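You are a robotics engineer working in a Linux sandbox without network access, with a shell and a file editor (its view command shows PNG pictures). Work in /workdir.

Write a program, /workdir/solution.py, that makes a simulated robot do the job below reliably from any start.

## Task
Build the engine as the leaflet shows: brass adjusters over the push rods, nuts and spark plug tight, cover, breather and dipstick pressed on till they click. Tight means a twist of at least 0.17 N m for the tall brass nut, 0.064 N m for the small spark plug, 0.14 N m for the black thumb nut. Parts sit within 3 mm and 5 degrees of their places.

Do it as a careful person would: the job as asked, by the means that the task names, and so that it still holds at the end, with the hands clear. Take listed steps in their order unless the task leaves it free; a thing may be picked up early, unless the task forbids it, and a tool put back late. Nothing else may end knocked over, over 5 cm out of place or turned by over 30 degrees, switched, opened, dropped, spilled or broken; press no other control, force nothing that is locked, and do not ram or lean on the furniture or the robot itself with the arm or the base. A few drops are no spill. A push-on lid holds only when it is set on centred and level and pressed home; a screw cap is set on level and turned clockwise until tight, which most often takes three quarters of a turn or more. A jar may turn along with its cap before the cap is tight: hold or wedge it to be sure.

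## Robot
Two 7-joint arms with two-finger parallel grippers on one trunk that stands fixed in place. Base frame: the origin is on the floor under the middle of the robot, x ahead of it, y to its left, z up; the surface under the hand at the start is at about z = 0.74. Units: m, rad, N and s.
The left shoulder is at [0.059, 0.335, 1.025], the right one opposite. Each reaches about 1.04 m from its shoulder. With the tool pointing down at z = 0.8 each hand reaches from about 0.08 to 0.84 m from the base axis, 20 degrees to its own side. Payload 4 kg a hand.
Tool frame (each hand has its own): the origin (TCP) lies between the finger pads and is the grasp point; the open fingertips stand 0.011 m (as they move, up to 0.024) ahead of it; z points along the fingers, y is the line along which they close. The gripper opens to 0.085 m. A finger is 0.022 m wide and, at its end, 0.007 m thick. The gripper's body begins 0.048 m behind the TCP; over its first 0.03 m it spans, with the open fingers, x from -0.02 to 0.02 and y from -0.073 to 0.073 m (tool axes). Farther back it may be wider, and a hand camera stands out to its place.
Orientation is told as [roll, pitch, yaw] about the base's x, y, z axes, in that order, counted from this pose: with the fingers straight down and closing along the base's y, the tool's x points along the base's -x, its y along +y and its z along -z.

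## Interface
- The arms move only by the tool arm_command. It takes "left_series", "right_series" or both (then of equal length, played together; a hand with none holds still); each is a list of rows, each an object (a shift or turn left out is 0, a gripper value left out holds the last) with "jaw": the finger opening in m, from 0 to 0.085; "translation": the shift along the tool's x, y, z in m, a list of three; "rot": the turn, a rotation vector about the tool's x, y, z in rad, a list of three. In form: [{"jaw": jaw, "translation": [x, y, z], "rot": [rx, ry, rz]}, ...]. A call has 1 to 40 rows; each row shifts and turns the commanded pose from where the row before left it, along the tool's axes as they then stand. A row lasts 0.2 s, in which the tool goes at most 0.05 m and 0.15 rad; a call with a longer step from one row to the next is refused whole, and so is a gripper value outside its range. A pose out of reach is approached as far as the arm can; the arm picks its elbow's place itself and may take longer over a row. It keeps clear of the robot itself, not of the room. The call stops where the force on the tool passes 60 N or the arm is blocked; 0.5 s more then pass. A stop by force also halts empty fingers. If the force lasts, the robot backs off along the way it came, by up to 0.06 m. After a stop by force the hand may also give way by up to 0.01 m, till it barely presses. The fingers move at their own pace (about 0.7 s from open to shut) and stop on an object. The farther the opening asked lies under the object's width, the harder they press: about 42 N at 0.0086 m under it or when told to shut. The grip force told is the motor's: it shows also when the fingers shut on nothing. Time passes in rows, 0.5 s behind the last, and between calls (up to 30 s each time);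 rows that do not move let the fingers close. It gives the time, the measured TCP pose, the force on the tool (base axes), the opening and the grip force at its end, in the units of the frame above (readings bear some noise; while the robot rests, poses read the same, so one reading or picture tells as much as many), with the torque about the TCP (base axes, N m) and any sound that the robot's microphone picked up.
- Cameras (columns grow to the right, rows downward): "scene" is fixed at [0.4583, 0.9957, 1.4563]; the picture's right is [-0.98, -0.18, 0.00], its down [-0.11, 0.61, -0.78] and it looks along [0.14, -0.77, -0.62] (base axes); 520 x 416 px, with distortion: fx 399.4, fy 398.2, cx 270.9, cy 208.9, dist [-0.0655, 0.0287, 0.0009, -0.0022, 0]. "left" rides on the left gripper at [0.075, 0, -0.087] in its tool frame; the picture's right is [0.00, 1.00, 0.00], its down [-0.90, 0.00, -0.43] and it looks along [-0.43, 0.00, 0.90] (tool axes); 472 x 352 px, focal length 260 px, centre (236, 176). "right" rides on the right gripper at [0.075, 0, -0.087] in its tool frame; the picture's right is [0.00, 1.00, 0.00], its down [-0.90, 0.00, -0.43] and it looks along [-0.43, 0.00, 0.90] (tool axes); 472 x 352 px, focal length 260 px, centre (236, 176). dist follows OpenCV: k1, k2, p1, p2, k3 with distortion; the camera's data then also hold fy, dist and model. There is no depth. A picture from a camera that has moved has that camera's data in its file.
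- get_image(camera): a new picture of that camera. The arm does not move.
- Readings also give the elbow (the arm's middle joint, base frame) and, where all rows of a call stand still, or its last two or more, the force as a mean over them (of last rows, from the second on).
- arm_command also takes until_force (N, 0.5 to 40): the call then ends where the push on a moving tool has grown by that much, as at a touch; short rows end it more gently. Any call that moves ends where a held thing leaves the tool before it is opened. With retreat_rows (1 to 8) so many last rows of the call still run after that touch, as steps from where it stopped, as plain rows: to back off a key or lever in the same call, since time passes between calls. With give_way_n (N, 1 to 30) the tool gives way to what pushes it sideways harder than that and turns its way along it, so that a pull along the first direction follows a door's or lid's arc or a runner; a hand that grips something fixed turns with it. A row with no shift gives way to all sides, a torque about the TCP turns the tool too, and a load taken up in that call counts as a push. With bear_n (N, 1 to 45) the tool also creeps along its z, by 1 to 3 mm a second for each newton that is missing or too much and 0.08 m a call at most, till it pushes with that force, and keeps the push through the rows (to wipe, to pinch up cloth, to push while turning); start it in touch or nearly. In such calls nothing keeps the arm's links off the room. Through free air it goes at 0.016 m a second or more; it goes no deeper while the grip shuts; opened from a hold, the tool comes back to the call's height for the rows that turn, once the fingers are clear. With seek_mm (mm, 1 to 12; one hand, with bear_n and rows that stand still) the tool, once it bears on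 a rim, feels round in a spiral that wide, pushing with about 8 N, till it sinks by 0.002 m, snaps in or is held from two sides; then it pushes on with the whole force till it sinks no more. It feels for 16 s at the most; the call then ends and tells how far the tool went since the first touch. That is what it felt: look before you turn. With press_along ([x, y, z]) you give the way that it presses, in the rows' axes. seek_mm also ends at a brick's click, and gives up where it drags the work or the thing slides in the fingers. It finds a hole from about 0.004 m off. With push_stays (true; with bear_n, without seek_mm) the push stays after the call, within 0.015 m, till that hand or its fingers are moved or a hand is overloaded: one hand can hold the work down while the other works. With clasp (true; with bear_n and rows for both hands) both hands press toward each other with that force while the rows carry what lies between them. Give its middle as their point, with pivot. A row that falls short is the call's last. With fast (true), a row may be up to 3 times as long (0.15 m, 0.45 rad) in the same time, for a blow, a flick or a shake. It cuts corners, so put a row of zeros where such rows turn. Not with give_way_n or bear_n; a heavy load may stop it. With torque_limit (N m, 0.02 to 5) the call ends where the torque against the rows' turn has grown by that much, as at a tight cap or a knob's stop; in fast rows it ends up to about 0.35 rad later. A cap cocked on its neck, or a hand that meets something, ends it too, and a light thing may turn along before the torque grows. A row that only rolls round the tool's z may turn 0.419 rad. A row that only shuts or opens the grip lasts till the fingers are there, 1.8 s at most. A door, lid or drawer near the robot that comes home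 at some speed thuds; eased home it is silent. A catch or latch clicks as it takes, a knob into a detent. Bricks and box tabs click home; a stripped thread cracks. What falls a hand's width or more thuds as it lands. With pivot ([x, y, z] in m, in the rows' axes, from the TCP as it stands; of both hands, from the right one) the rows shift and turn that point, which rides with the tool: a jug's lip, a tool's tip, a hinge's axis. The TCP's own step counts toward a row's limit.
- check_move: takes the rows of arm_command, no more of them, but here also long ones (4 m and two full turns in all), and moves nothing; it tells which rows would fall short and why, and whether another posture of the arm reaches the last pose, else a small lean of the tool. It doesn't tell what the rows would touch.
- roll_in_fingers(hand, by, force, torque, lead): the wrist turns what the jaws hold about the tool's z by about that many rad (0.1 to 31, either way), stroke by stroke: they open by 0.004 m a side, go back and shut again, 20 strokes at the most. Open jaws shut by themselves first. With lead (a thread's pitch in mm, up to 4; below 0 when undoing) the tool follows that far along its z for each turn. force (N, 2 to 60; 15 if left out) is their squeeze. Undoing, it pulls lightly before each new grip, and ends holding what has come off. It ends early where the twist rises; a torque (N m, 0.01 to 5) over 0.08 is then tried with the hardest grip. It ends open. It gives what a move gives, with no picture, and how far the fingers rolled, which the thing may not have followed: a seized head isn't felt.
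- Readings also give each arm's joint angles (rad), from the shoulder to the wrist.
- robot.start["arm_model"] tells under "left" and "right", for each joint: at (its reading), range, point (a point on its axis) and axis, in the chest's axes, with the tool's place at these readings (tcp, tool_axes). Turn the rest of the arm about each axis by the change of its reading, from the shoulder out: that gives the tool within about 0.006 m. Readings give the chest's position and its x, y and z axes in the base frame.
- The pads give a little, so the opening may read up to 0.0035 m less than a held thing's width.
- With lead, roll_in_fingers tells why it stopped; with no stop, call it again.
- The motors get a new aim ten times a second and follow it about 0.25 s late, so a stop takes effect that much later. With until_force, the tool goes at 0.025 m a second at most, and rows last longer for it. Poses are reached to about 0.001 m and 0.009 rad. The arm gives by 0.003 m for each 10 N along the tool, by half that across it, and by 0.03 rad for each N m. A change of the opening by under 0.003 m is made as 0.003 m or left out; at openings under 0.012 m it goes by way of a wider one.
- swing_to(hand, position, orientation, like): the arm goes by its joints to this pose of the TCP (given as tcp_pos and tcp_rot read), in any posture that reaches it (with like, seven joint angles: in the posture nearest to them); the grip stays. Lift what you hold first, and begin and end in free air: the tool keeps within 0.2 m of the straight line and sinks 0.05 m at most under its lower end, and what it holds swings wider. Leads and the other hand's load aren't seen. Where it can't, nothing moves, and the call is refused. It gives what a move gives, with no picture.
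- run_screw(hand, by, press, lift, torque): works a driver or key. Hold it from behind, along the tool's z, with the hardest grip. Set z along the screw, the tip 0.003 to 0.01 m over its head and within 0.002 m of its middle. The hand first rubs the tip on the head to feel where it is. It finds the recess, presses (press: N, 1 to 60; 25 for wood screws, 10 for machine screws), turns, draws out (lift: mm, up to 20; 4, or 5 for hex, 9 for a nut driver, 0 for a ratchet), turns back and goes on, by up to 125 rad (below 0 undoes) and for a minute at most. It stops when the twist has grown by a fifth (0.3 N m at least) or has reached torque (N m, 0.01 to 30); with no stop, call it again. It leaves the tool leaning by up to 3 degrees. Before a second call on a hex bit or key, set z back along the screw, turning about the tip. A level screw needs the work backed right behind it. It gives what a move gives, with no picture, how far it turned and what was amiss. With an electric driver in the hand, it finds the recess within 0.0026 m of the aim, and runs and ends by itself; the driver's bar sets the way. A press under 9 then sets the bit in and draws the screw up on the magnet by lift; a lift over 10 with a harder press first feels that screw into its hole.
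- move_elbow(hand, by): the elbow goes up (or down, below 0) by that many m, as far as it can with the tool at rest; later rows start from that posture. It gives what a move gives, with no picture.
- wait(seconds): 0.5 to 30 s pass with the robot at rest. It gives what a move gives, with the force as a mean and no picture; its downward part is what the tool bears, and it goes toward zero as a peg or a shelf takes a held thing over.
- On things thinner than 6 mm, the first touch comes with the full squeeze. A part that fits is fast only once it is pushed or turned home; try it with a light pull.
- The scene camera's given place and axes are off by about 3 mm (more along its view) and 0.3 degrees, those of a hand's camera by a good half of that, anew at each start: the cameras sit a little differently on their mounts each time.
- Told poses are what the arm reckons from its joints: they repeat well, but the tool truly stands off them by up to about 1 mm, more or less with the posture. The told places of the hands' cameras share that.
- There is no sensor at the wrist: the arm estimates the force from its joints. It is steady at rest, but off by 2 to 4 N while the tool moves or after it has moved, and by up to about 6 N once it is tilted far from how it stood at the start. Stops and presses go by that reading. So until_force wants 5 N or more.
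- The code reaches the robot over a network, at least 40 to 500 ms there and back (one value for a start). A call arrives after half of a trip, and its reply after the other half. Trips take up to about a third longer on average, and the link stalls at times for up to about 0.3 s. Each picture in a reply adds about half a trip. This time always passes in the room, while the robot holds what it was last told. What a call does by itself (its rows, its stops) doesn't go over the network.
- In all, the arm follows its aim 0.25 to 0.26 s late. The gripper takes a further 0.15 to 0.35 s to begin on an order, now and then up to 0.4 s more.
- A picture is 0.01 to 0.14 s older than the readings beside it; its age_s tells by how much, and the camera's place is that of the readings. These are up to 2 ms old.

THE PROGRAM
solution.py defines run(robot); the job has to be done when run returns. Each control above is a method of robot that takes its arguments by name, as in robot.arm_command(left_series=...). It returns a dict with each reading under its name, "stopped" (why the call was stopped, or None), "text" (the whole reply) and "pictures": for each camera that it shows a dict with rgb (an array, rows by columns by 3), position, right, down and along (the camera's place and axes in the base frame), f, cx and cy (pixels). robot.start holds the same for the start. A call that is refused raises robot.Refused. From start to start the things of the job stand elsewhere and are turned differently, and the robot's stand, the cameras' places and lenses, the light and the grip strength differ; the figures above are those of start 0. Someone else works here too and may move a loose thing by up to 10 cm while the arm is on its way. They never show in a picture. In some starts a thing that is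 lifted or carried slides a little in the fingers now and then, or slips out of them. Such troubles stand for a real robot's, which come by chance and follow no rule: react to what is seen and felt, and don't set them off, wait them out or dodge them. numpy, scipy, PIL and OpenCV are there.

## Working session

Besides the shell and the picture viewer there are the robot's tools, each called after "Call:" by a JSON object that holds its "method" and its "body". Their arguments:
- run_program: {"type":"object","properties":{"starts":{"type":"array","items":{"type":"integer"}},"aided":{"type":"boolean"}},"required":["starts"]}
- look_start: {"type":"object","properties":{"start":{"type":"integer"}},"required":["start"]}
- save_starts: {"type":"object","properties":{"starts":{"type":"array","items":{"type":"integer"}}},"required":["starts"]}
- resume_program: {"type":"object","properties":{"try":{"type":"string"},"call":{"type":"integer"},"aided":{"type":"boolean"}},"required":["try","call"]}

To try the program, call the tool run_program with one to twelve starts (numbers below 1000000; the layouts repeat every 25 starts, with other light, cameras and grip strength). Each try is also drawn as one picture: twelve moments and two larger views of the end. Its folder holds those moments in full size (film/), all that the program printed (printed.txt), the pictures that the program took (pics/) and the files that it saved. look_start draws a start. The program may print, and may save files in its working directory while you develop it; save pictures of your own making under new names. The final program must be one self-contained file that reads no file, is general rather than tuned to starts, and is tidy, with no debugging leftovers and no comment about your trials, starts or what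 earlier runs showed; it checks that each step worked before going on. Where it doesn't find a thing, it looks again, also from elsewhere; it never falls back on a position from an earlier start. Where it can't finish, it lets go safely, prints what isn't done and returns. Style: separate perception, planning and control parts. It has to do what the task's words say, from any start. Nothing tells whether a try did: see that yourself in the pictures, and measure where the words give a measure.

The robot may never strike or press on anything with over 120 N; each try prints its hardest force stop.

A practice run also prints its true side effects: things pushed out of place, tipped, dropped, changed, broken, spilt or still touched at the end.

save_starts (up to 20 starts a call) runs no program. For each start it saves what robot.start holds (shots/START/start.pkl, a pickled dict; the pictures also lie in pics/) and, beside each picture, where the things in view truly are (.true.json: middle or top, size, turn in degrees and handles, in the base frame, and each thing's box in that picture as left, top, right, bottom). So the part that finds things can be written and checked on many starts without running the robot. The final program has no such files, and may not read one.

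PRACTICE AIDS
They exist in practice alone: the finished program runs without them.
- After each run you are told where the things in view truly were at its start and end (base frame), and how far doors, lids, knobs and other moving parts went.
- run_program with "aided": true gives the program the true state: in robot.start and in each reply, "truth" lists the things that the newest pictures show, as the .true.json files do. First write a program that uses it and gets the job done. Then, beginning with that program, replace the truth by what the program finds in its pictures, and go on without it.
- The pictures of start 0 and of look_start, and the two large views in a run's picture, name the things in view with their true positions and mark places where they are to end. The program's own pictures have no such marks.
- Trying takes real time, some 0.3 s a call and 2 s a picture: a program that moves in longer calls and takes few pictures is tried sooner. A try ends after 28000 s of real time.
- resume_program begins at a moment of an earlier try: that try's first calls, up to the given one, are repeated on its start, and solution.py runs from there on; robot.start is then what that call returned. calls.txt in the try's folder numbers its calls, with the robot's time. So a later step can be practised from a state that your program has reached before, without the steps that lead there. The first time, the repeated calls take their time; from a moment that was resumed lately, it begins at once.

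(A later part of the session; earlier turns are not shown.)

```bash
cd /workdir; cat src/45_world.py src/50_kinematics.py
```

```text
class HeightMap:
    """How high the things reach at each place of the bench, each grown sideways by a margin."""

    CORNER, EXTENT = np.array([0.1, -0.8]), np.array([1.0, 1.7])

    def __init__(self, things, margin, floor=TABLE):
        self.cell = max(margin / 4, MM)
        self.heights = np.full((self.EXTENT / self.cell).astype(int), floor, np.float32)
        for thing in things:
            points = apply(thing.pose, thing.shape.skin)
            np.maximum.at(self.heights, self._cells(points), points[:, 2].astype(np.float32))
        size = 2 * round(margin / self.cell) + 1
        disc = cv2.getStructuringElement(cv2.MORPH_ELLIPSE if size > 3 else cv2.MORPH_RECT, (size, size))
        self.heights = cv2.dilate(self.heights, disc)

    def _cells(self, points):
        return tuple(np.clip(((points[..., axis] - self.CORNER[axis]) / self.cell).astype(np.int32),
                             0, self.heights.shape[axis] - 1) for axis in (0, 1))

    def under(self, points):
        return self.heights[self._cells(points)]

    def clearance(self, frames, points):
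        """For each of the frames, how far its points stay above the things."""
        frames = np.asarray(frames, np.float32).reshape(-1, 4, 4)
        least = [np.zeros(0)]
        for first in range(0, len(frames), 100):
            batch = frames[first:first + 100]
            placed = points.astype(np.float32) @ batch[:, :3, :3].transpose(0, 2, 1) + batch[:, None, :3, 3]
            least.append((placed[..., 2] - self.under(placed)).min(1))
        return np.concatenate(least)


class Bench:
    """What is known to be where, and how pictures bring that up to date."""

    MIDDLE, SPANS = np.array([0.61, 0.05, TABLE]), (0.39, 0.68)
    FIXTURES = (CRANKCASE, LEAFLET, RACK, GASKET_REST)
    SEARCH_ORDER = (CRANKCASE, LEAFLET, RACK, *GASKETS, GASKET_REST, BARREL, HEAD, COVER, SPARK_PLUG, PUSH_ROD,
                    BREATHER, DIPSTICK, NUT, ROCKER, THUMB_NUT, FOLLOWER)
    SURE, DOUBTFUL, FAINT = 0.55, 0.4, 0.33  # scores of sightings

    def __init__(self):
        self.fixed, self.loose = [], []
        self.dismissed = []  # where things have been taken from, or were not borne out
        self.mirages = []  # sightings that a close look has just refuted
        self.at_first = View([])  # how the bench looked before the work began

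    def things(self, without=None):
        return [thing for thing in self.fixed + self.loose if thing is not without]

    def the(self, part):
        """The fixture or the fitted part of this kind."""
        return next((thing for thing in self.fixed if thing.shape is part), None)

    def missing(self):
        """How many of each part are neither fitted nor known to lie somewhere."""
        return KIT - Counter(thing.shape for thing in self.things())

    def sockets(self, part):
        """The poses in which a part of this kind may stand in the rack."""
        rack = self.the(RACK)
        return [rack.pose @ socket for socket in RACKED[part][0]] if rack and part in RACKED else []

    def is_racked(self, thing):
        return any(gap(socket, thing.pose)[0] < MM for socket in self.sockets(thing.shape))

    def forget(self, thing):
        """Takes a loose thing off the list; sightings at its place count for less from now on."""
        self.loose.remove(thing)
        self.dismissed.append(Thing(thing.shape, thing.pose))

    # --- Finding things ---

    def search(self, pictures, around=MIDDLE, spans=SPANS):
        """Adds what is missing, as far as the pictures show it in this area, and gives what it added."""
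        known = self.things()
        for part in self.SEARCH_ORDER:
            count = int(not self.the(part)) if part in self.FIXTURES else self.missing()[part]
            for sighting in self._sightings(part, count, pictures, around, spans) if count else ():
                thing = Thing(part, sighting.pose)
                if count and sighting.score > self.FAINT and not self._overlaps(thing):
                    (self.fixed if part in self.FIXTURES else self.loose).append(thing)
                    count -= 1
        return [thing for thing in self.loose if thing not in known]

    def remember(self, pictures):
        """Keeps the first pictures, to tell a part that has fallen from what merely looks like one."""
        self.at_first = View(pictures, map(copy.copy, self.things()))

    def _sightings(self, part, count, pictures, around, spans):
        """Sightings of the part, the best first; other attitudes than the usual one are tried at need."""
        things = self.things()
        view = View([picture.discounted(things) for picture in pictures], things)
        spots, rests = self._spots(part, around, spans), self._rests(part)
        if self.sockets(part):
            usual = (View(pictures, things).best_for(part, socket).judge(part, socket)
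                     for socket in self.sockets(part) if not self._overlaps(Thing(part, socket)))
        else:
            usual = view.search(part, rests.pop(0), spots, count + 20)
        ranked = [(self._credit(part, sighting) + 0.15, sighting) for sighting in self._enough(part, count, usual)]
        count -= sum(rank > self.SURE + 0.15 for rank, _ in ranked)
        for rest in rests if count > 0 else ():
            ranked += [(self._credit(part, sighting), sighting)
                       for sighting in self._enough(part, count, view.search(part, rest, spots, count + 12))]
        return [sighting for _, sighting in sorted(ranked, key=lambda pair: -pair[0])]

    @staticmethod
    def _rests(part):
        return [raised(UPRIGHT, GASKET_LEVEL)] * (part in GASKETS) + part.rests

    def _enough(self, part, count, sightings):
        """The sightings up to where this many are sure and a few more have been compared."""
        taken = []
        for sighting in itertools.filterfalse(partial(self._is_mirage, part), sightings):
            taken.append(sighting)
            if len(taken) > count + 2 and sum(self._credit(part, one) > self.SURE for one in taken) >= count:
                break
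        return taken

    def _is_mirage(self, part, sighting):
        """Whether the sighting has been refuted, or showed at first too, when all such parts were elsewhere."""
        middle = apply(sighting.pose, part.middle)
        if any(mirage.shape is part and mirage.distance(middle) < 5 * MM for mirage in self.mirages):
            return True
        parts = [thing for thing in self.at_first.things if thing.shape in KIT]
        all_seen = 0 < sum(thing.shape is part for thing in parts) == KIT[part]
        if not all_seen or any(thing.distance(middle) < 0.01 for thing in parts):
            return False
        before = self.at_first.best_for(part, sighting.pose).settle(part, sighting.pose, 2 * MM, 0.05)
        return before.score > 0.6 * sighting.score

    def _credit(self, part, sighting):
        x, y, _ = apply(sighting.pose, part.middle)
        dismissals = sum(other.shape is part and other.distance([x, y, other.middle[2]]) < 5 * MM
                         for other in self.dismissed)
        return sighting.score - 0.15 * dismissals

    def _spots(self, part, around, spans, without=None):
        """Places where the part could lie: on the mat, or on something hardly higher."""
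        spots = around + grid(spans, np.clip(part.radius / 7, 2.5 * MM, 12 * MM))
        supports = [thing for thing in self.things(without)
                    if thing.shape is not GASKET_REST and part not in self.FIXTURES]
        spots[:, 2] = HeightMap(supports, MM).under(spots)
        spots = spots[spots[:, 2] < TABLE + 7 * MM]
        leaflet = self.the(LEAFLET)
        return spots[leaflet.distance(spots) > 8 * MM] if leaflet else spots

    def _overlaps(self, thing):
        points = apply(thing.pose, some_of(thing.shape.skin, 200))
        return any(np.mean(other.distance(points) < 0) > 0.2 for other in self.loose)

    # --- Keeping track of things ---

    def in_view(self, picture, share=0.8):
        """The loose things of which the picture should show this much."""
        return [thing for thing in self.loose
                if picture.share_of(thing.shape, thing.pose, self.things(without=thing)) > share]

    def review(self, thing, pictures, reach=6 * MM, either_way=False, least=DOUBTFUL):
        """Corrects the pose of a loose thing if the pictures show it within reach, and then gives the
        sighting. What stands in the rack is mostly hidden by it, and is left for the fingers to confirm."""
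        part, view = thing.shape, View(pictures, self.things(without=thing))
        if self.is_racked(thing):
            self.refine(thing, pictures)
            return view.judge(part, thing.pose)
        if either_way:
            sighting = view.identify(part, thing.pose, reach)
        else:
            sighting = view.settle(part, thing.pose, reach, reach / part.radius)
        if sighting.score < least:
            return None
        thing.pose = sighting.pose
        return sighting

    def reconsider(self, thing, pictures):
        """Works out anew, from pictures of several sides, how a thing lies that may have fallen.
        True if they bear it out; otherwise it is forgotten."""
        part, things = thing.shape, self.things(without=thing)
        rough, view = View([picture.discounted(things) for picture in pictures], things), View(pictures, things)
        spots = self._spots(part, thing.middle, [0.01 + part.radius / 2] * 2, without=thing)
        places = [thing.pose] + [sighting.pose for rest in self._rests(part)
                                 for sighting in rough.search(part, rest, spots, 3)]
        best = max((view.judge(part, place) for place in places), key=lambda sighting: sighting.score)
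        propped = view.settle_freely(part, best.pose)
        racked = self.is_racked(Thing(part, best.pose))
        if propped.score > best.score + 0.06 and not racked:
            best = propped
        if best.score > (self.SURE if racked else self.DOUBTFUL):
            thing.pose = best.pose
        else:
            self.loose.remove(thing)
            self.mirages.append(thing)
        return thing in self.loose

    def refine(self, thing, pictures):
        """Fits the pose of a thing to the pictures. What stands in the rack goes by the rack."""
        racked = list(filter(self.is_racked, self.loose))
        leader, riders = (self.the(RACK), racked) if thing in racked else (thing, [])
        view = View(pictures, self.things(without=leader))
        freedom = (3 * MM, 3 * MM, 0, 0, 0, 0.03 * leader.shape.can_turn(leader.pose))
        correction = view.fit(leader.shape, leader.pose, freedom) @ inverse(leader.pose)
        for moved in (leader, *riders):
            moved.pose = correction @ moved.pose

    # --- The engine ---

    def seat(self, step):
        return self.the(CRANKCASE).pose @ step.seat

    def drift(self, host, picture, others=()):
        """The small shift from where the host is held to be to where this picture shows it."""
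        thing = self.the(host)
        view = View([picture], [*self.things(without=thing), *others])
        seen = view.fit(host, thing.pose, (0.7 * MM, 0.7 * MM, 0.3 * MM, 0, 0, 0.004))
        return seen @ inverse(thing.pose)

    def sight_at(self, part, places, pictures):
        """The best sighting of the part close to one of these poses on the engine."""
        view = View(pictures, self.things())
        freedom = (MM, MM, 2 * MM, 0.01, 0.01, 0.03 * part.can_turn(places[0]))
        return max((view.judge(part, view.fit(part, place, freedom)) for place in places),
                   key=lambda sighting: sighting.score)


# =============================================================================
# Planning: what the arms can reach.
# =============================================================================

class Kinematics:
    """One arm as shoulder, elbow and wrist, with the elbow free to swivel about their line."""

    LIMITS = np.array([3.05, 2.19, 3.05, 2.53, 3.05, 2.04, 3.05])
    UPPER_ARM, FOREARM, HAND = 0.4208, 0.3143, 0.309

    def __init__(self, start, side):
        chest = np.array(start["chest position"])
        points = np.array(start["arm_model"][side]["point"]) + chest
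        self.shoulder = np.array([points[0, 0], points[0, 1], points[1, 2]])
        self.outward = 1 if side == "left" else -1
        self.handy = np.array([0.48, 0.2 * self.outward, TABLE])
        self.parking = tool_pose((0.42, 0.68 * self.outward, 1.0), 150 * DEG * self.outward)
        self.signs = np.array([-1, 1, 1, 1, 1, 1, 1] if side == "left" else [1, 1, -1, 1, -1, 1, -1])

    def wrists(self, tools):
        """The way from the shoulder to the wrist for each of the tool poses."""
        tools = np.asarray(tools).reshape(-1, 4, 4)
        return tools[:, :3, 3] - self.HAND * tools[:, :3, 2] - self.shoulder

    def solve(self, tools, swivel=0.3):
        """The joint angles and the reach to spare for each of the tool poses."""
        tools, to_wrist = np.asarray(tools).reshape(-1, 4, 4), self.wrists(tools)
        span, along = np.linalg.norm(to_wrist, axis=1), unit(to_wrist)
        upward = unit(UP - along * along[:, 2:])
        sideways = self.outward * np.cross(upward, along)
        spare = self.UPPER_ARM + self.FOREARM - span
        span = np.clip(span, 0.15, self.UPPER_ARM + self.FOREARM - 0.001)
        foot = (self.UPPER_ARM ** 2 - self.FOREARM ** 2 + span ** 2) / (2 * span)
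        height = np.sqrt(self.UPPER_ARM ** 2 - foot ** 2)
        out = math.cos(swivel) * upward + math.sin(swivel) * sideways
        upper = along * foot[:, None] + out * height[:, None]
        fore = unit(along * span[:, None] - upper)
        hinge = unit(np.cross(upper, fore))
        hand = np.stack([np.cross(hinge, fore), hinge, fore], 1) @ tools[:, :3, :3]
        level = unit(np.cross(UP, upper))
        angles = np.stack([
            np.arctan2(upper[:, 1], upper[:, 0]),
            np.arccos(np.clip(unit(upper)[:, 2], -1, 1)),
            np.arctan2(np.sum(np.cross(level, hinge) * unit(upper), 1), np.sum(level * hinge, 1)),
            np.arccos(np.clip(np.sum(unit(upper) * fore, 1), -1, 1)),
            np.arctan2(hand[:, 1, 2], hand[:, 0, 2]),
            np.arccos(np.clip(hand[:, 2, 2], -1, 1)),
            np.arctan2(-hand[:, 2, 1], hand[:, 2, 0])], 1)
        return angles * self.signs, spare

    def ease(self, tools, roll_matters=True):
        """From 1 (comfortable) down to 0 (at the arm's limits) and below, for each tool pose."""
        angles, spare = self.solve(tools)
        room = self.LIMITS - np.abs(angles)
        lean = angles[:, 1] * np.cos(angles[:, 2])  # at 0 the shoulder may turn over
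        off_chest = np.linalg.norm(self.wrists(tools)[:, ::2], axis=1)
        terms = [spare / 0.05, (off_chest - 0.17) / 0.1, (lean - 0.1) / 0.2, (room[:, 3] - 0.1) / 0.3,
                 (room[:, 4] - 0.7) / 0.6, (room[:, 5] - 0.05) / 0.2, (angles[:, 5] - 0.3) / 0.3]
        if roll_matters:
            terms.append((room[:, 6] - 0.2) / 0.5)
        return np.minimum(np.min(terms, 0), 1.0)

    def elbow_sag(self, tool, joints):
        """How far the elbow is under its highest place for this tool pose."""
        return self.UPPER_ARM * (math.cos(self.solve(tool, swivel=0)[0][0, 1]) - math.cos(joints[1]))

    def way(self, start, roll, targets, step):
        """Poses straight from target to target, rolling the way that keeps the last joint,
        now at roll, off its stops."""
        poses = [start]
        for target in targets:
            options = []
            for turns in (0, 1, -1):
                leg = glide(poses[-1], target, step, extra_turns=turns)
                rolls = np.unwrap(self.solve([poses[-1]] + leg)[0][:, 6])
                rolls += roll - rolls[0]
                options.append((max(np.abs(rolls[1:]).max(), self.LIMITS[6] - 0.1), len(leg), leg, rolls[-1]))
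            _, _, leg, roll = min(options, key=lambda option: option[:2])
            poses += leg
        return poses[1:]
```

```bash
cd /workdir; cat src/55_planning.py
```

```text
# --- Room for the gripper ---

@lru_cache(maxsize=None)
def gripper_points(opening_mm):
    """Points over the pads, and over the rest of the gripper; its back is left out."""
    def spread(solids, spacing):
        samples = [solid.face_samples(spacing * MM) for solid in solids]
        return np.vstack([points[normals[:, 2] > -0.5] for points, normals in samples])
    pads = [solid for solid in fingers(opening_mm).solids if solid.corners[:, 2].max() > 0]
    links = [solid for solid in fingers(opening_mm).solids if solid not in pads]
    return spread(pads, 3), np.vstack([spread(links, 7), spread(HAND_BODY, 12)])


def whole_gripper(opening):
    return np.vstack(gripper_points(round(opening / MM)))


class Room:
    """Grades the room that the gripper has between things: 0 none, 1 tight, 2 fair, 3 ample."""

    PLAYS = np.array([0, 5, 9, 14]) * MM
    COSTS = np.array([math.inf, 2.5, 0.7, 0])

    def __init__(self, things):
        self.tight, self.fair, self.ample = (HeightMap(things, margin * MM) for margin in (1, 4, 8))

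    def _points(self, width):
        """The gripper as it is just before it closes on this width, but reaching as deep as after."""
        opening = width + self.PLAYS[1]
        return [points + UP * (fingertip(width) - fingertip(opening))
                for points in gripper_points(round(opening / MM))]

    def grades(self, tools, width):
        pads, rest = self._points(width)
        grades = np.zeros(len(tools), int)
        for grade, (for_pads, for_rest, headroom) in enumerate(
                ((self.tight, self.fair, 3), (self.fair, self.ample, 3), (self.ample, self.ample, 12))):
            for heights, points, least in ((for_pads, pads, 0.4), (for_rest, rest, headroom)):
                left = np.flatnonzero(grades == grade)
                grades[left[heights.clearance(tools[left], points) < least * MM]] -= 10
            grades[grades == grade] += 1
        return grades % 10

    def headroom(self, tool, width):
        """How far the gripper can go down from this pose."""
        pads, rest = self._points(width)
        return min(self.tight.clearance(tool, pads)[0], self.fair.clearance(tool, rest)[0] - 2 * MM)


# --- Which hand takes a part how, and where to ---

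APPROACH, SHORT_APPROACH = 0.07, 0.035  # the straight way down to a part, and back up


@dataclass
class Grip:
    """A part's pose, the same turned by its symmetry to suit a hold, and the opening to come and go with."""
    resting: np.ndarray
    place: np.ndarray
    opening: float


@dataclass
class Leg:
    """One carry of a thing, to its seat if final, or else to a spot on the mat."""
    thing: Thing
    hand: "Hand"
    hold: Hold
    take: Grip
    leave: Grip
    final: bool
    cost: float


class Grips:
    """The best grip on a part at each of some poses, for each hand and each of the holds."""

    def __init__(self, part, holds, places, room, hands, tilt_cost=0.5):
        self.holds, self.hold_costs = holds, np.array([hold.cost for hold in holds])
        self.places = np.array(places)[:, None] @ part.symmetries
        tools = self.places[:, :, None] @ np.array([hold.tool for hold in self.holds])
        usable = (np.abs(tools[..., 2, 1]) < 0.22) & (tools[..., 2, 2] < 0.05)
        costs = np.full((len(hands), *usable.shape), math.inf)
        for hand, table in zip(hands, costs):
            table[usable] = hand_costs(hand, tools[usable]) + tilt_cost * tilt_costs(tools[usable])
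        widths = np.broadcast_to([hold.width for hold in self.holds], usable.shape)
        self.grades = np.zeros(usable.shape, int)
        for width in {hold.width for hold in self.holds}:
            chosen = np.isfinite(costs).any(0) & (widths == width)
            self.grades[chosen] = room.grades(tools[chosen], width)
        costs = np.moveaxis(costs + Room.COSTS[self.grades], 0, 2)
        self.turns, self.costs = costs.argmin(1), costs.min(1)

    def grip(self, place, hand, hold):
        best = self.turns[place, hand, hold]
        play = min(Room.PLAYS[self.grades[place, best, hold]], self.holds[hold].play)
        return Grip(self.places[place, 0], self.places[place, best], self.holds[hold].width + play)


def tilt_costs(tools):
    """Steep fingers are better, and so is a steep view."""
    fingers_tilt = np.arccos(np.clip(-tools[:, 2, 2], -1, 1))
    camera_tilt = np.arccos(np.clip(-tools[:, 2, :3] @ CAMERA_MOUNT[:3, 2], -1, 1))
    return (fingers_tilt / (40 * DEG)) ** 2 + (camera_tilt / (60 * DEG)) ** 2


def hand_costs(hand, tools, approach=APPROACH):
    """What it costs the hand to come down to each pose: strain, turning, and earlier failures there."""
    ease = np.minimum(hand.kinematics.ease(tools), hand.kinematics.ease(raised(tools, approach)))
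    costs = np.where(ease > 0.05, 3 * (1 - ease) ** 2, math.inf) + 0.1 * angles_to(tools, hand.aim)
    for failed in hand.failures:
        near = np.linalg.norm(tools[:, :3, 3] - failed[:3, 3], axis=1) < 0.03
        costs += 2 * (near & (angles_to(tools, failed) < 0.4))
    return costs


def angles_to(frames, other):
    return np.arccos(np.clip((np.sum(frames[:, :3, :3] * other[:3, :3], (1, 2)) - 1) / 2, -1, 1))


def free_spots(things, count=3):
    """Clear places on the mat, apart from each other, that both arms can get to."""
    handy = np.array([0.44, 0.0, TABLE])
    spots = handy + grid((0.12, 0.34), 0.02)
    room = np.min([thing.distance(spots + UP * 5 * MM) for thing in things], 0)
    worth = np.minimum(room, 0.09) - 0.1 * np.linalg.norm(spots - handy, axis=1)
    chosen = []
    for _ in range(count):
        chosen.append(spots[worth.argmax()])
        worth[np.linalg.norm(spots - chosen[-1], axis=1) < 0.12] = -1
    return chosen


def rough_holds(thing):
    """Holds across the thing as it lies, from any side, good enough for shifting it."""
    points, found = apply(thing.pose, thing.shape.skin) - thing.middle, []
    for yaw in np.arange(24) * 15:
        along, across = (points @ turn(z=yaw * DEG)[:3, :2]).T
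        low, high = np.percentile(across[np.abs(along) < 12 * MM], (0, 100))
        width = 3 * math.ceil((high - low) / (3 * MM))
        centre = apply(turn(z=yaw * DEG), [0, (low + high) / 2, 0]) + thing.middle
        for pitch, lift in itertools.product(either_way(0, 15, 30, 45), (1.5, 7.5)):
            depth = (-points[:, 2].min() / MM - lift - 11 * abs(math.sin(pitch * DEG))) / math.cos(pitch * DEG)
            if depth > -2 and width < 78:
                hold, = holds(centre / MM, width, ((0, min(depth, 10)),), (yaw,), (pitch,))
                found.append(Hold(inverse(thing.pose) @ hold.tool, apply(inverse(thing.pose), centre),
                                  hold.width, hold.play, 0.1 * lift, rough=True))
    return found


class Router:
    """Plans how a part gets to its seat: in one carry, or with new grips at spots on the mat."""

    REGRIP = 2.5

    def __init__(self, bench, hands):
        self.bench, self.hands = bench, hands

    def leg(self, thing, goal):
        """The first leg of the cheapest way for the thing to the goal, or None."""
        part, things = thing.shape, self.bench.things(without=thing)
        room = self._room(part, things)
        at_home = any(gap(home, thing.pose)[0] < 0.012 for home in self._homes(part))
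        taking = Grips(part, HOLDS[part], [thing.pose], room if at_home else Room(things), self.hands)
        if np.isinf(taking.costs.min()):
            return None
        seating = Grips(part, HOLDS[part], [goal], room, self.hands, tilt_cost=1.0)
        seating.costs[..., [hold.rough for hold in HOLDS[part]]] = math.inf
        direct = self._cheapest(thing, taking, seating, final=True)
        if direct and direct.cost < taking.costs.min() + seating.costs.min() + self.REGRIP:
            return direct
        resting = Grips(part, HOLDS[part], self._places(part, part.steady_rests, things), room, self.hands)
        onward = seating.costs[0]
        for _ in range(3):
            remaining = (resting.costs + resting.hold_costs + onward).min((1, 2)) + self.REGRIP
            onward = np.minimum(onward, (resting.costs + remaining[:, None, None]).min(0))
        indirect = self._cheapest(thing, taking, resting, remaining[:, None, None])
        return min(filter(None, (direct, indirect)), key=lambda leg: leg.cost, default=None)

    def leg_aside(self, thing):
        """A leg that takes the thing, lying as it does, to a clear spot, or None."""
        part, room = thing.shape, Room(self.bench.things(without=thing))
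        places = self._places(part, [nearest_attitude(part.rests, thing.pose)], self.bench.things())
        for choice in filter(None, (HOLDS[part], rough_holds(thing))) if part not in GASKETS else ():
            leg = self._cheapest(thing, Grips(part, choice, [thing.pose], room, self.hands),
                                 Grips(part, choice, places, room, self.hands))
            if leg:
                return leg
        return None

    def refuge(self, leg):
        """Where to leave a thing that cannot go on: at a clear spot, or else where it came from."""
        part, things = leg.thing.shape, self.bench.things()
        places = self._places(part, [nearest_attitude(part.rests, leg.take.resting)], things)
        grips = Grips(part, [leg.hold], places, self._room(part, things), [leg.hand])
        if np.isinf(grips.costs.min()):
            return leg.take
        return grips.grip(grips.costs.argmin(), 0, 0)

    def obstacles(self, thing):
        """The loose things that keep the gripper from its best grip on the thing, the worst first."""
        grips = Grips(thing.shape, HOLDS[thing.shape], [thing.pose], Room(self.bench.fixed), self.hands)
        _, hand, hold = np.unravel_index((grips.costs + grips.hold_costs).argmin(), grips.costs.shape)
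        grip = grips.grip(0, hand, hold)
        gripper = apply(grip.place @ grips.holds[hold].tool, whole_gripper(grip.opening))
        gaps = {other: other.distance(gripper).min() for other in self.bench.loose if other is not thing}
        return sorted((other for other in gaps if gaps[other] < 0.015), key=gaps.get)

    def _homes(self, part):
        """Where a gasket lay at first. Its rest, which it mostly hides, is known to leave room there."""
        return [thing.pose for thing in self.bench.at_first.things if thing.shape is part and part in GASKETS]

    @staticmethod
    def _room(part, things):
        return Room([thing for thing in things if part not in GASKETS or thing.shape is not GASKET_REST])

    def _places(self, part, rests, things):
        return self._homes(part) + [shift(*spot) @ turn(z=yaw) @ rest for spot in free_spots(things) for rest in rests
                                    for yaw in np.arange(12 if part.can_turn(rest) else 1) * math.pi / 6]

    def _cheapest(self, thing, taking, leaving, remaining=0.0, final=False):
        costs = taking.costs + taking.hold_costs + leaving.costs + remaining
        place, hand, hold = np.unravel_index(costs.argmin(), costs.shape)
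        if np.isinf(costs.min()):
            return None
        return Leg(thing, self.hands[hand], taking.holds[hold], taking.grip(0, hand, hold),
                   leaving.grip(place, hand, hold), final, costs.min())


def upright_tools(point):
    """Poses with the fingers straight down at this point, all round."""
    return np.array([tool_pose(point, yaw) for yaw in np.arange(24) * math.pi / 12])


def screwing_grip(thing, seat, room, hands):
    """A hand, a pose and an opening for turning the thing, with room all round down to its seat."""
    options = []
    for hold in filter(lambda hold: np.allclose(hold.tool[:2, 2:], 0), HOLDS[thing.shape]):
        tools = upright_tools(thing.pose[:3, 3] + hold.tool[:3, 3])
        lowest = raised(tools, seat[2, 3] - thing.pose[2, 3] - 1.5 * MM)
        crowding = 5 * np.mean(room.grades(lowest, hold.width + 7 * MM) == 0)
        for hand in hands:
            costs = hand_costs(hand, tools, SHORT_APPROACH) + 0.5 * np.abs(hand.kinematics.solve(tools)[0][:, 6])
            options.append((costs.min() + hold.cost + 4 * crowding, hand, tools[costs.argmin()], hold.width + 10 * MM))
    return best_option(options, f"turn the {thing.shape.name}")


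def pressing_pose(thing, room, hands):
    """A hand and a pose with its closed fingertips on the middle of the thing's top."""
    top = thing.pose[:3, 3] + UP * thing.shape.hull[:, 2].max()
    tools = upright_tools(top + UP * fingertip(0))
    crowding = Room.COSTS[room.grades(raised(tools, -5 * MM), 0)]
    costs = [hand_costs(hand, tools, SHORT_APPROACH) + crowding for hand in hands]
    return best_option([(cost.min(), hand, tools[cost.argmin()]) for hand, cost in zip(hands, costs)],
                       f"press on the {thing.shape.name}")


def best_option(options, purpose):
    cost, *choice = min(options, key=lambda option: option[0])
    if np.isinf(cost):
        raise Trouble(f"no hand has room to {purpose}")
    return choice


# --- Where to look from, and how to get there ---

TRAVEL_FLOOR, TRAVEL_MARGIN = TABLE + 0.06, 0.015


def viewpoint(hands, things, screens, target, distance, yaw, slant):
    """A hand and a pose, clear of the things, that show the target past the screens: from about
    this far, with about this yaw of the tool and this angle of the view from the vertical."""
    wishes = np.array(list(itertools.product(np.arange(-12, 12) * 15 * DEG, np.array([-30, -15, 0, 15, 30, 45]) * DEG,
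                                             (1, 1.25, 1.5))))
    tools = []
    for turned, slanted, stretch in wishes:
        facing = tool_pose((0, 0, 0), yaw + turned, 25 * DEG - slanted)
        tools.append(shift(*target - apply(facing @ CAMERA_MOUNT, [0, 0, distance * stretch])) @ facing)
    tools = np.array(tools)
    costs = 0.6 * np.abs(wishes[:, 0]) + 3 * np.abs(wishes[:, 1] - slant) + 3 * (wishes[:, 2] - 1)
    heights = HeightMap(things, TRAVEL_MARGIN)
    costs[heights.clearance(tools, whole_gripper(FULLY_OPEN)[::3]) < TRAVEL_MARGIN] = math.inf
    eyes = (tools @ CAMERA_MOUNT)[:, :3, 3]
    hidden = np.zeros(len(eyes), bool)
    for screen in filter(lambda screen: screen.distance(target) > MM, screens):
        hidden |= screen.hides(eyes, target)
    costs += 5 * hidden
    totals = [costs + hand_costs(hand, tools, approach=0) for hand in hands]
    return best_option([(total.min(), hand, tools[total.argmin()]) for hand, total in zip(hands, totals)], "look")


def taut(heights):
    """The lowest line over the heights that nowhere sags."""
    corners = []
    for k, height in enumerate(heights):
        while len(corners) > 1 and np.interp(corners[-1], (corners[-2], k),
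                                             (heights[corners[-2]], height)) >= heights[corners[-1]]:
            corners.pop()
        corners.append(k)
    return np.interp(np.arange(len(heights)), corners, heights[corners])


def ways_over(hand, goal, heights, points):
    """Ways that take these points of the tool's frame up, over the heights and down to the goal:
    first those that come easily to the arm, the plainest of them first."""
    direct = hand.kinematics.way(hand.aim, hand.joints[6], [goal], 0.03)
    halfway = direct[len(direct) // 2]
    detours = [pose(frame[:3, 3] + share * (hand.kinematics.handy - frame[:3, 3]) * [1, 1, 0], frame[:3, :3])
               for share in (0.4, 1) for frame in (halfway, hand.aim, goal)]
    upright, awkward = [straightened(hand.aim), straightened(goal)], []
    for stops in ([], *([detour] for detour in detours), upright):
        targets = [*stops, goal]
        poses = np.array([hand.aim] + hand.kinematics.way(hand.aim, hand.joints[6], targets, 0.03))
        lifts = ndimage.maximum_filter1d(np.maximum(TRAVEL_MARGIN - heights.clearance(poses, points), 0), 3)
        poses[:, 2, 3] = taut(poses[:, 2, 3] + lifts)
        corners = [hand.aim, *poses, goal]
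        way = [step for start, end in zip(corners, corners[1:]) for step in glide(start, end)]
        ease = hand.kinematics.ease(poses, roll_matters=False).min()
        if ease > 0:
            yield way
        else:
            awkward.append((ease, way))
    yield from (way for _, way in sorted(awkward, key=lambda pair: -pair[0]))


# --- Where to feel for a hole ---

class HoleHunt:
    """The chances of where a hole is, near the tool pose centre, as taps keep missing it."""

    CAPTURE, CHAMFER = 0.55 * MM, 1.4 * MM

    def __init__(self, centre):
        across = unit(centre[:3, 1] * [1, 1, 0])
        offsets = grid((4 * MM, 4 * MM), 0.1 * MM)
        self.spots = (centre[:3, 3] + offsets @ np.array([across, np.cross(UP, across), UP]))[:, :2]
        self.beside = (centre[:3, 3] + 4 * MM * across)[:2]
        spread = np.sum((offsets[:, :2] / (0.7 * MM, 0.9 * MM)) ** 2, 1)
        self.chances = (1 + spread / 4) ** -3

    def miss(self, spot, depth):
        """A tap came to stand this deep under the rim; it sinks a little where the hole is near."""
        distances = np.linalg.norm(self.spots - spot, axis=1)
        if depth > -MM:
            self.chances *= 1 - 0.85 * np.exp(-(distances / self.CAPTURE) ** 4)
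        if depth > self.CHAMFER / 2:
            self.chances *= 0.3 + np.exp(-(distances / (self.CAPTURE + self.CHAMFER)) ** 4)

    def next_try(self):
        side = round(math.sqrt(len(self.chances)))
        return self.spots[ndimage.gaussian_filter(self.chances.reshape(side, side), 5).argmax()]
```

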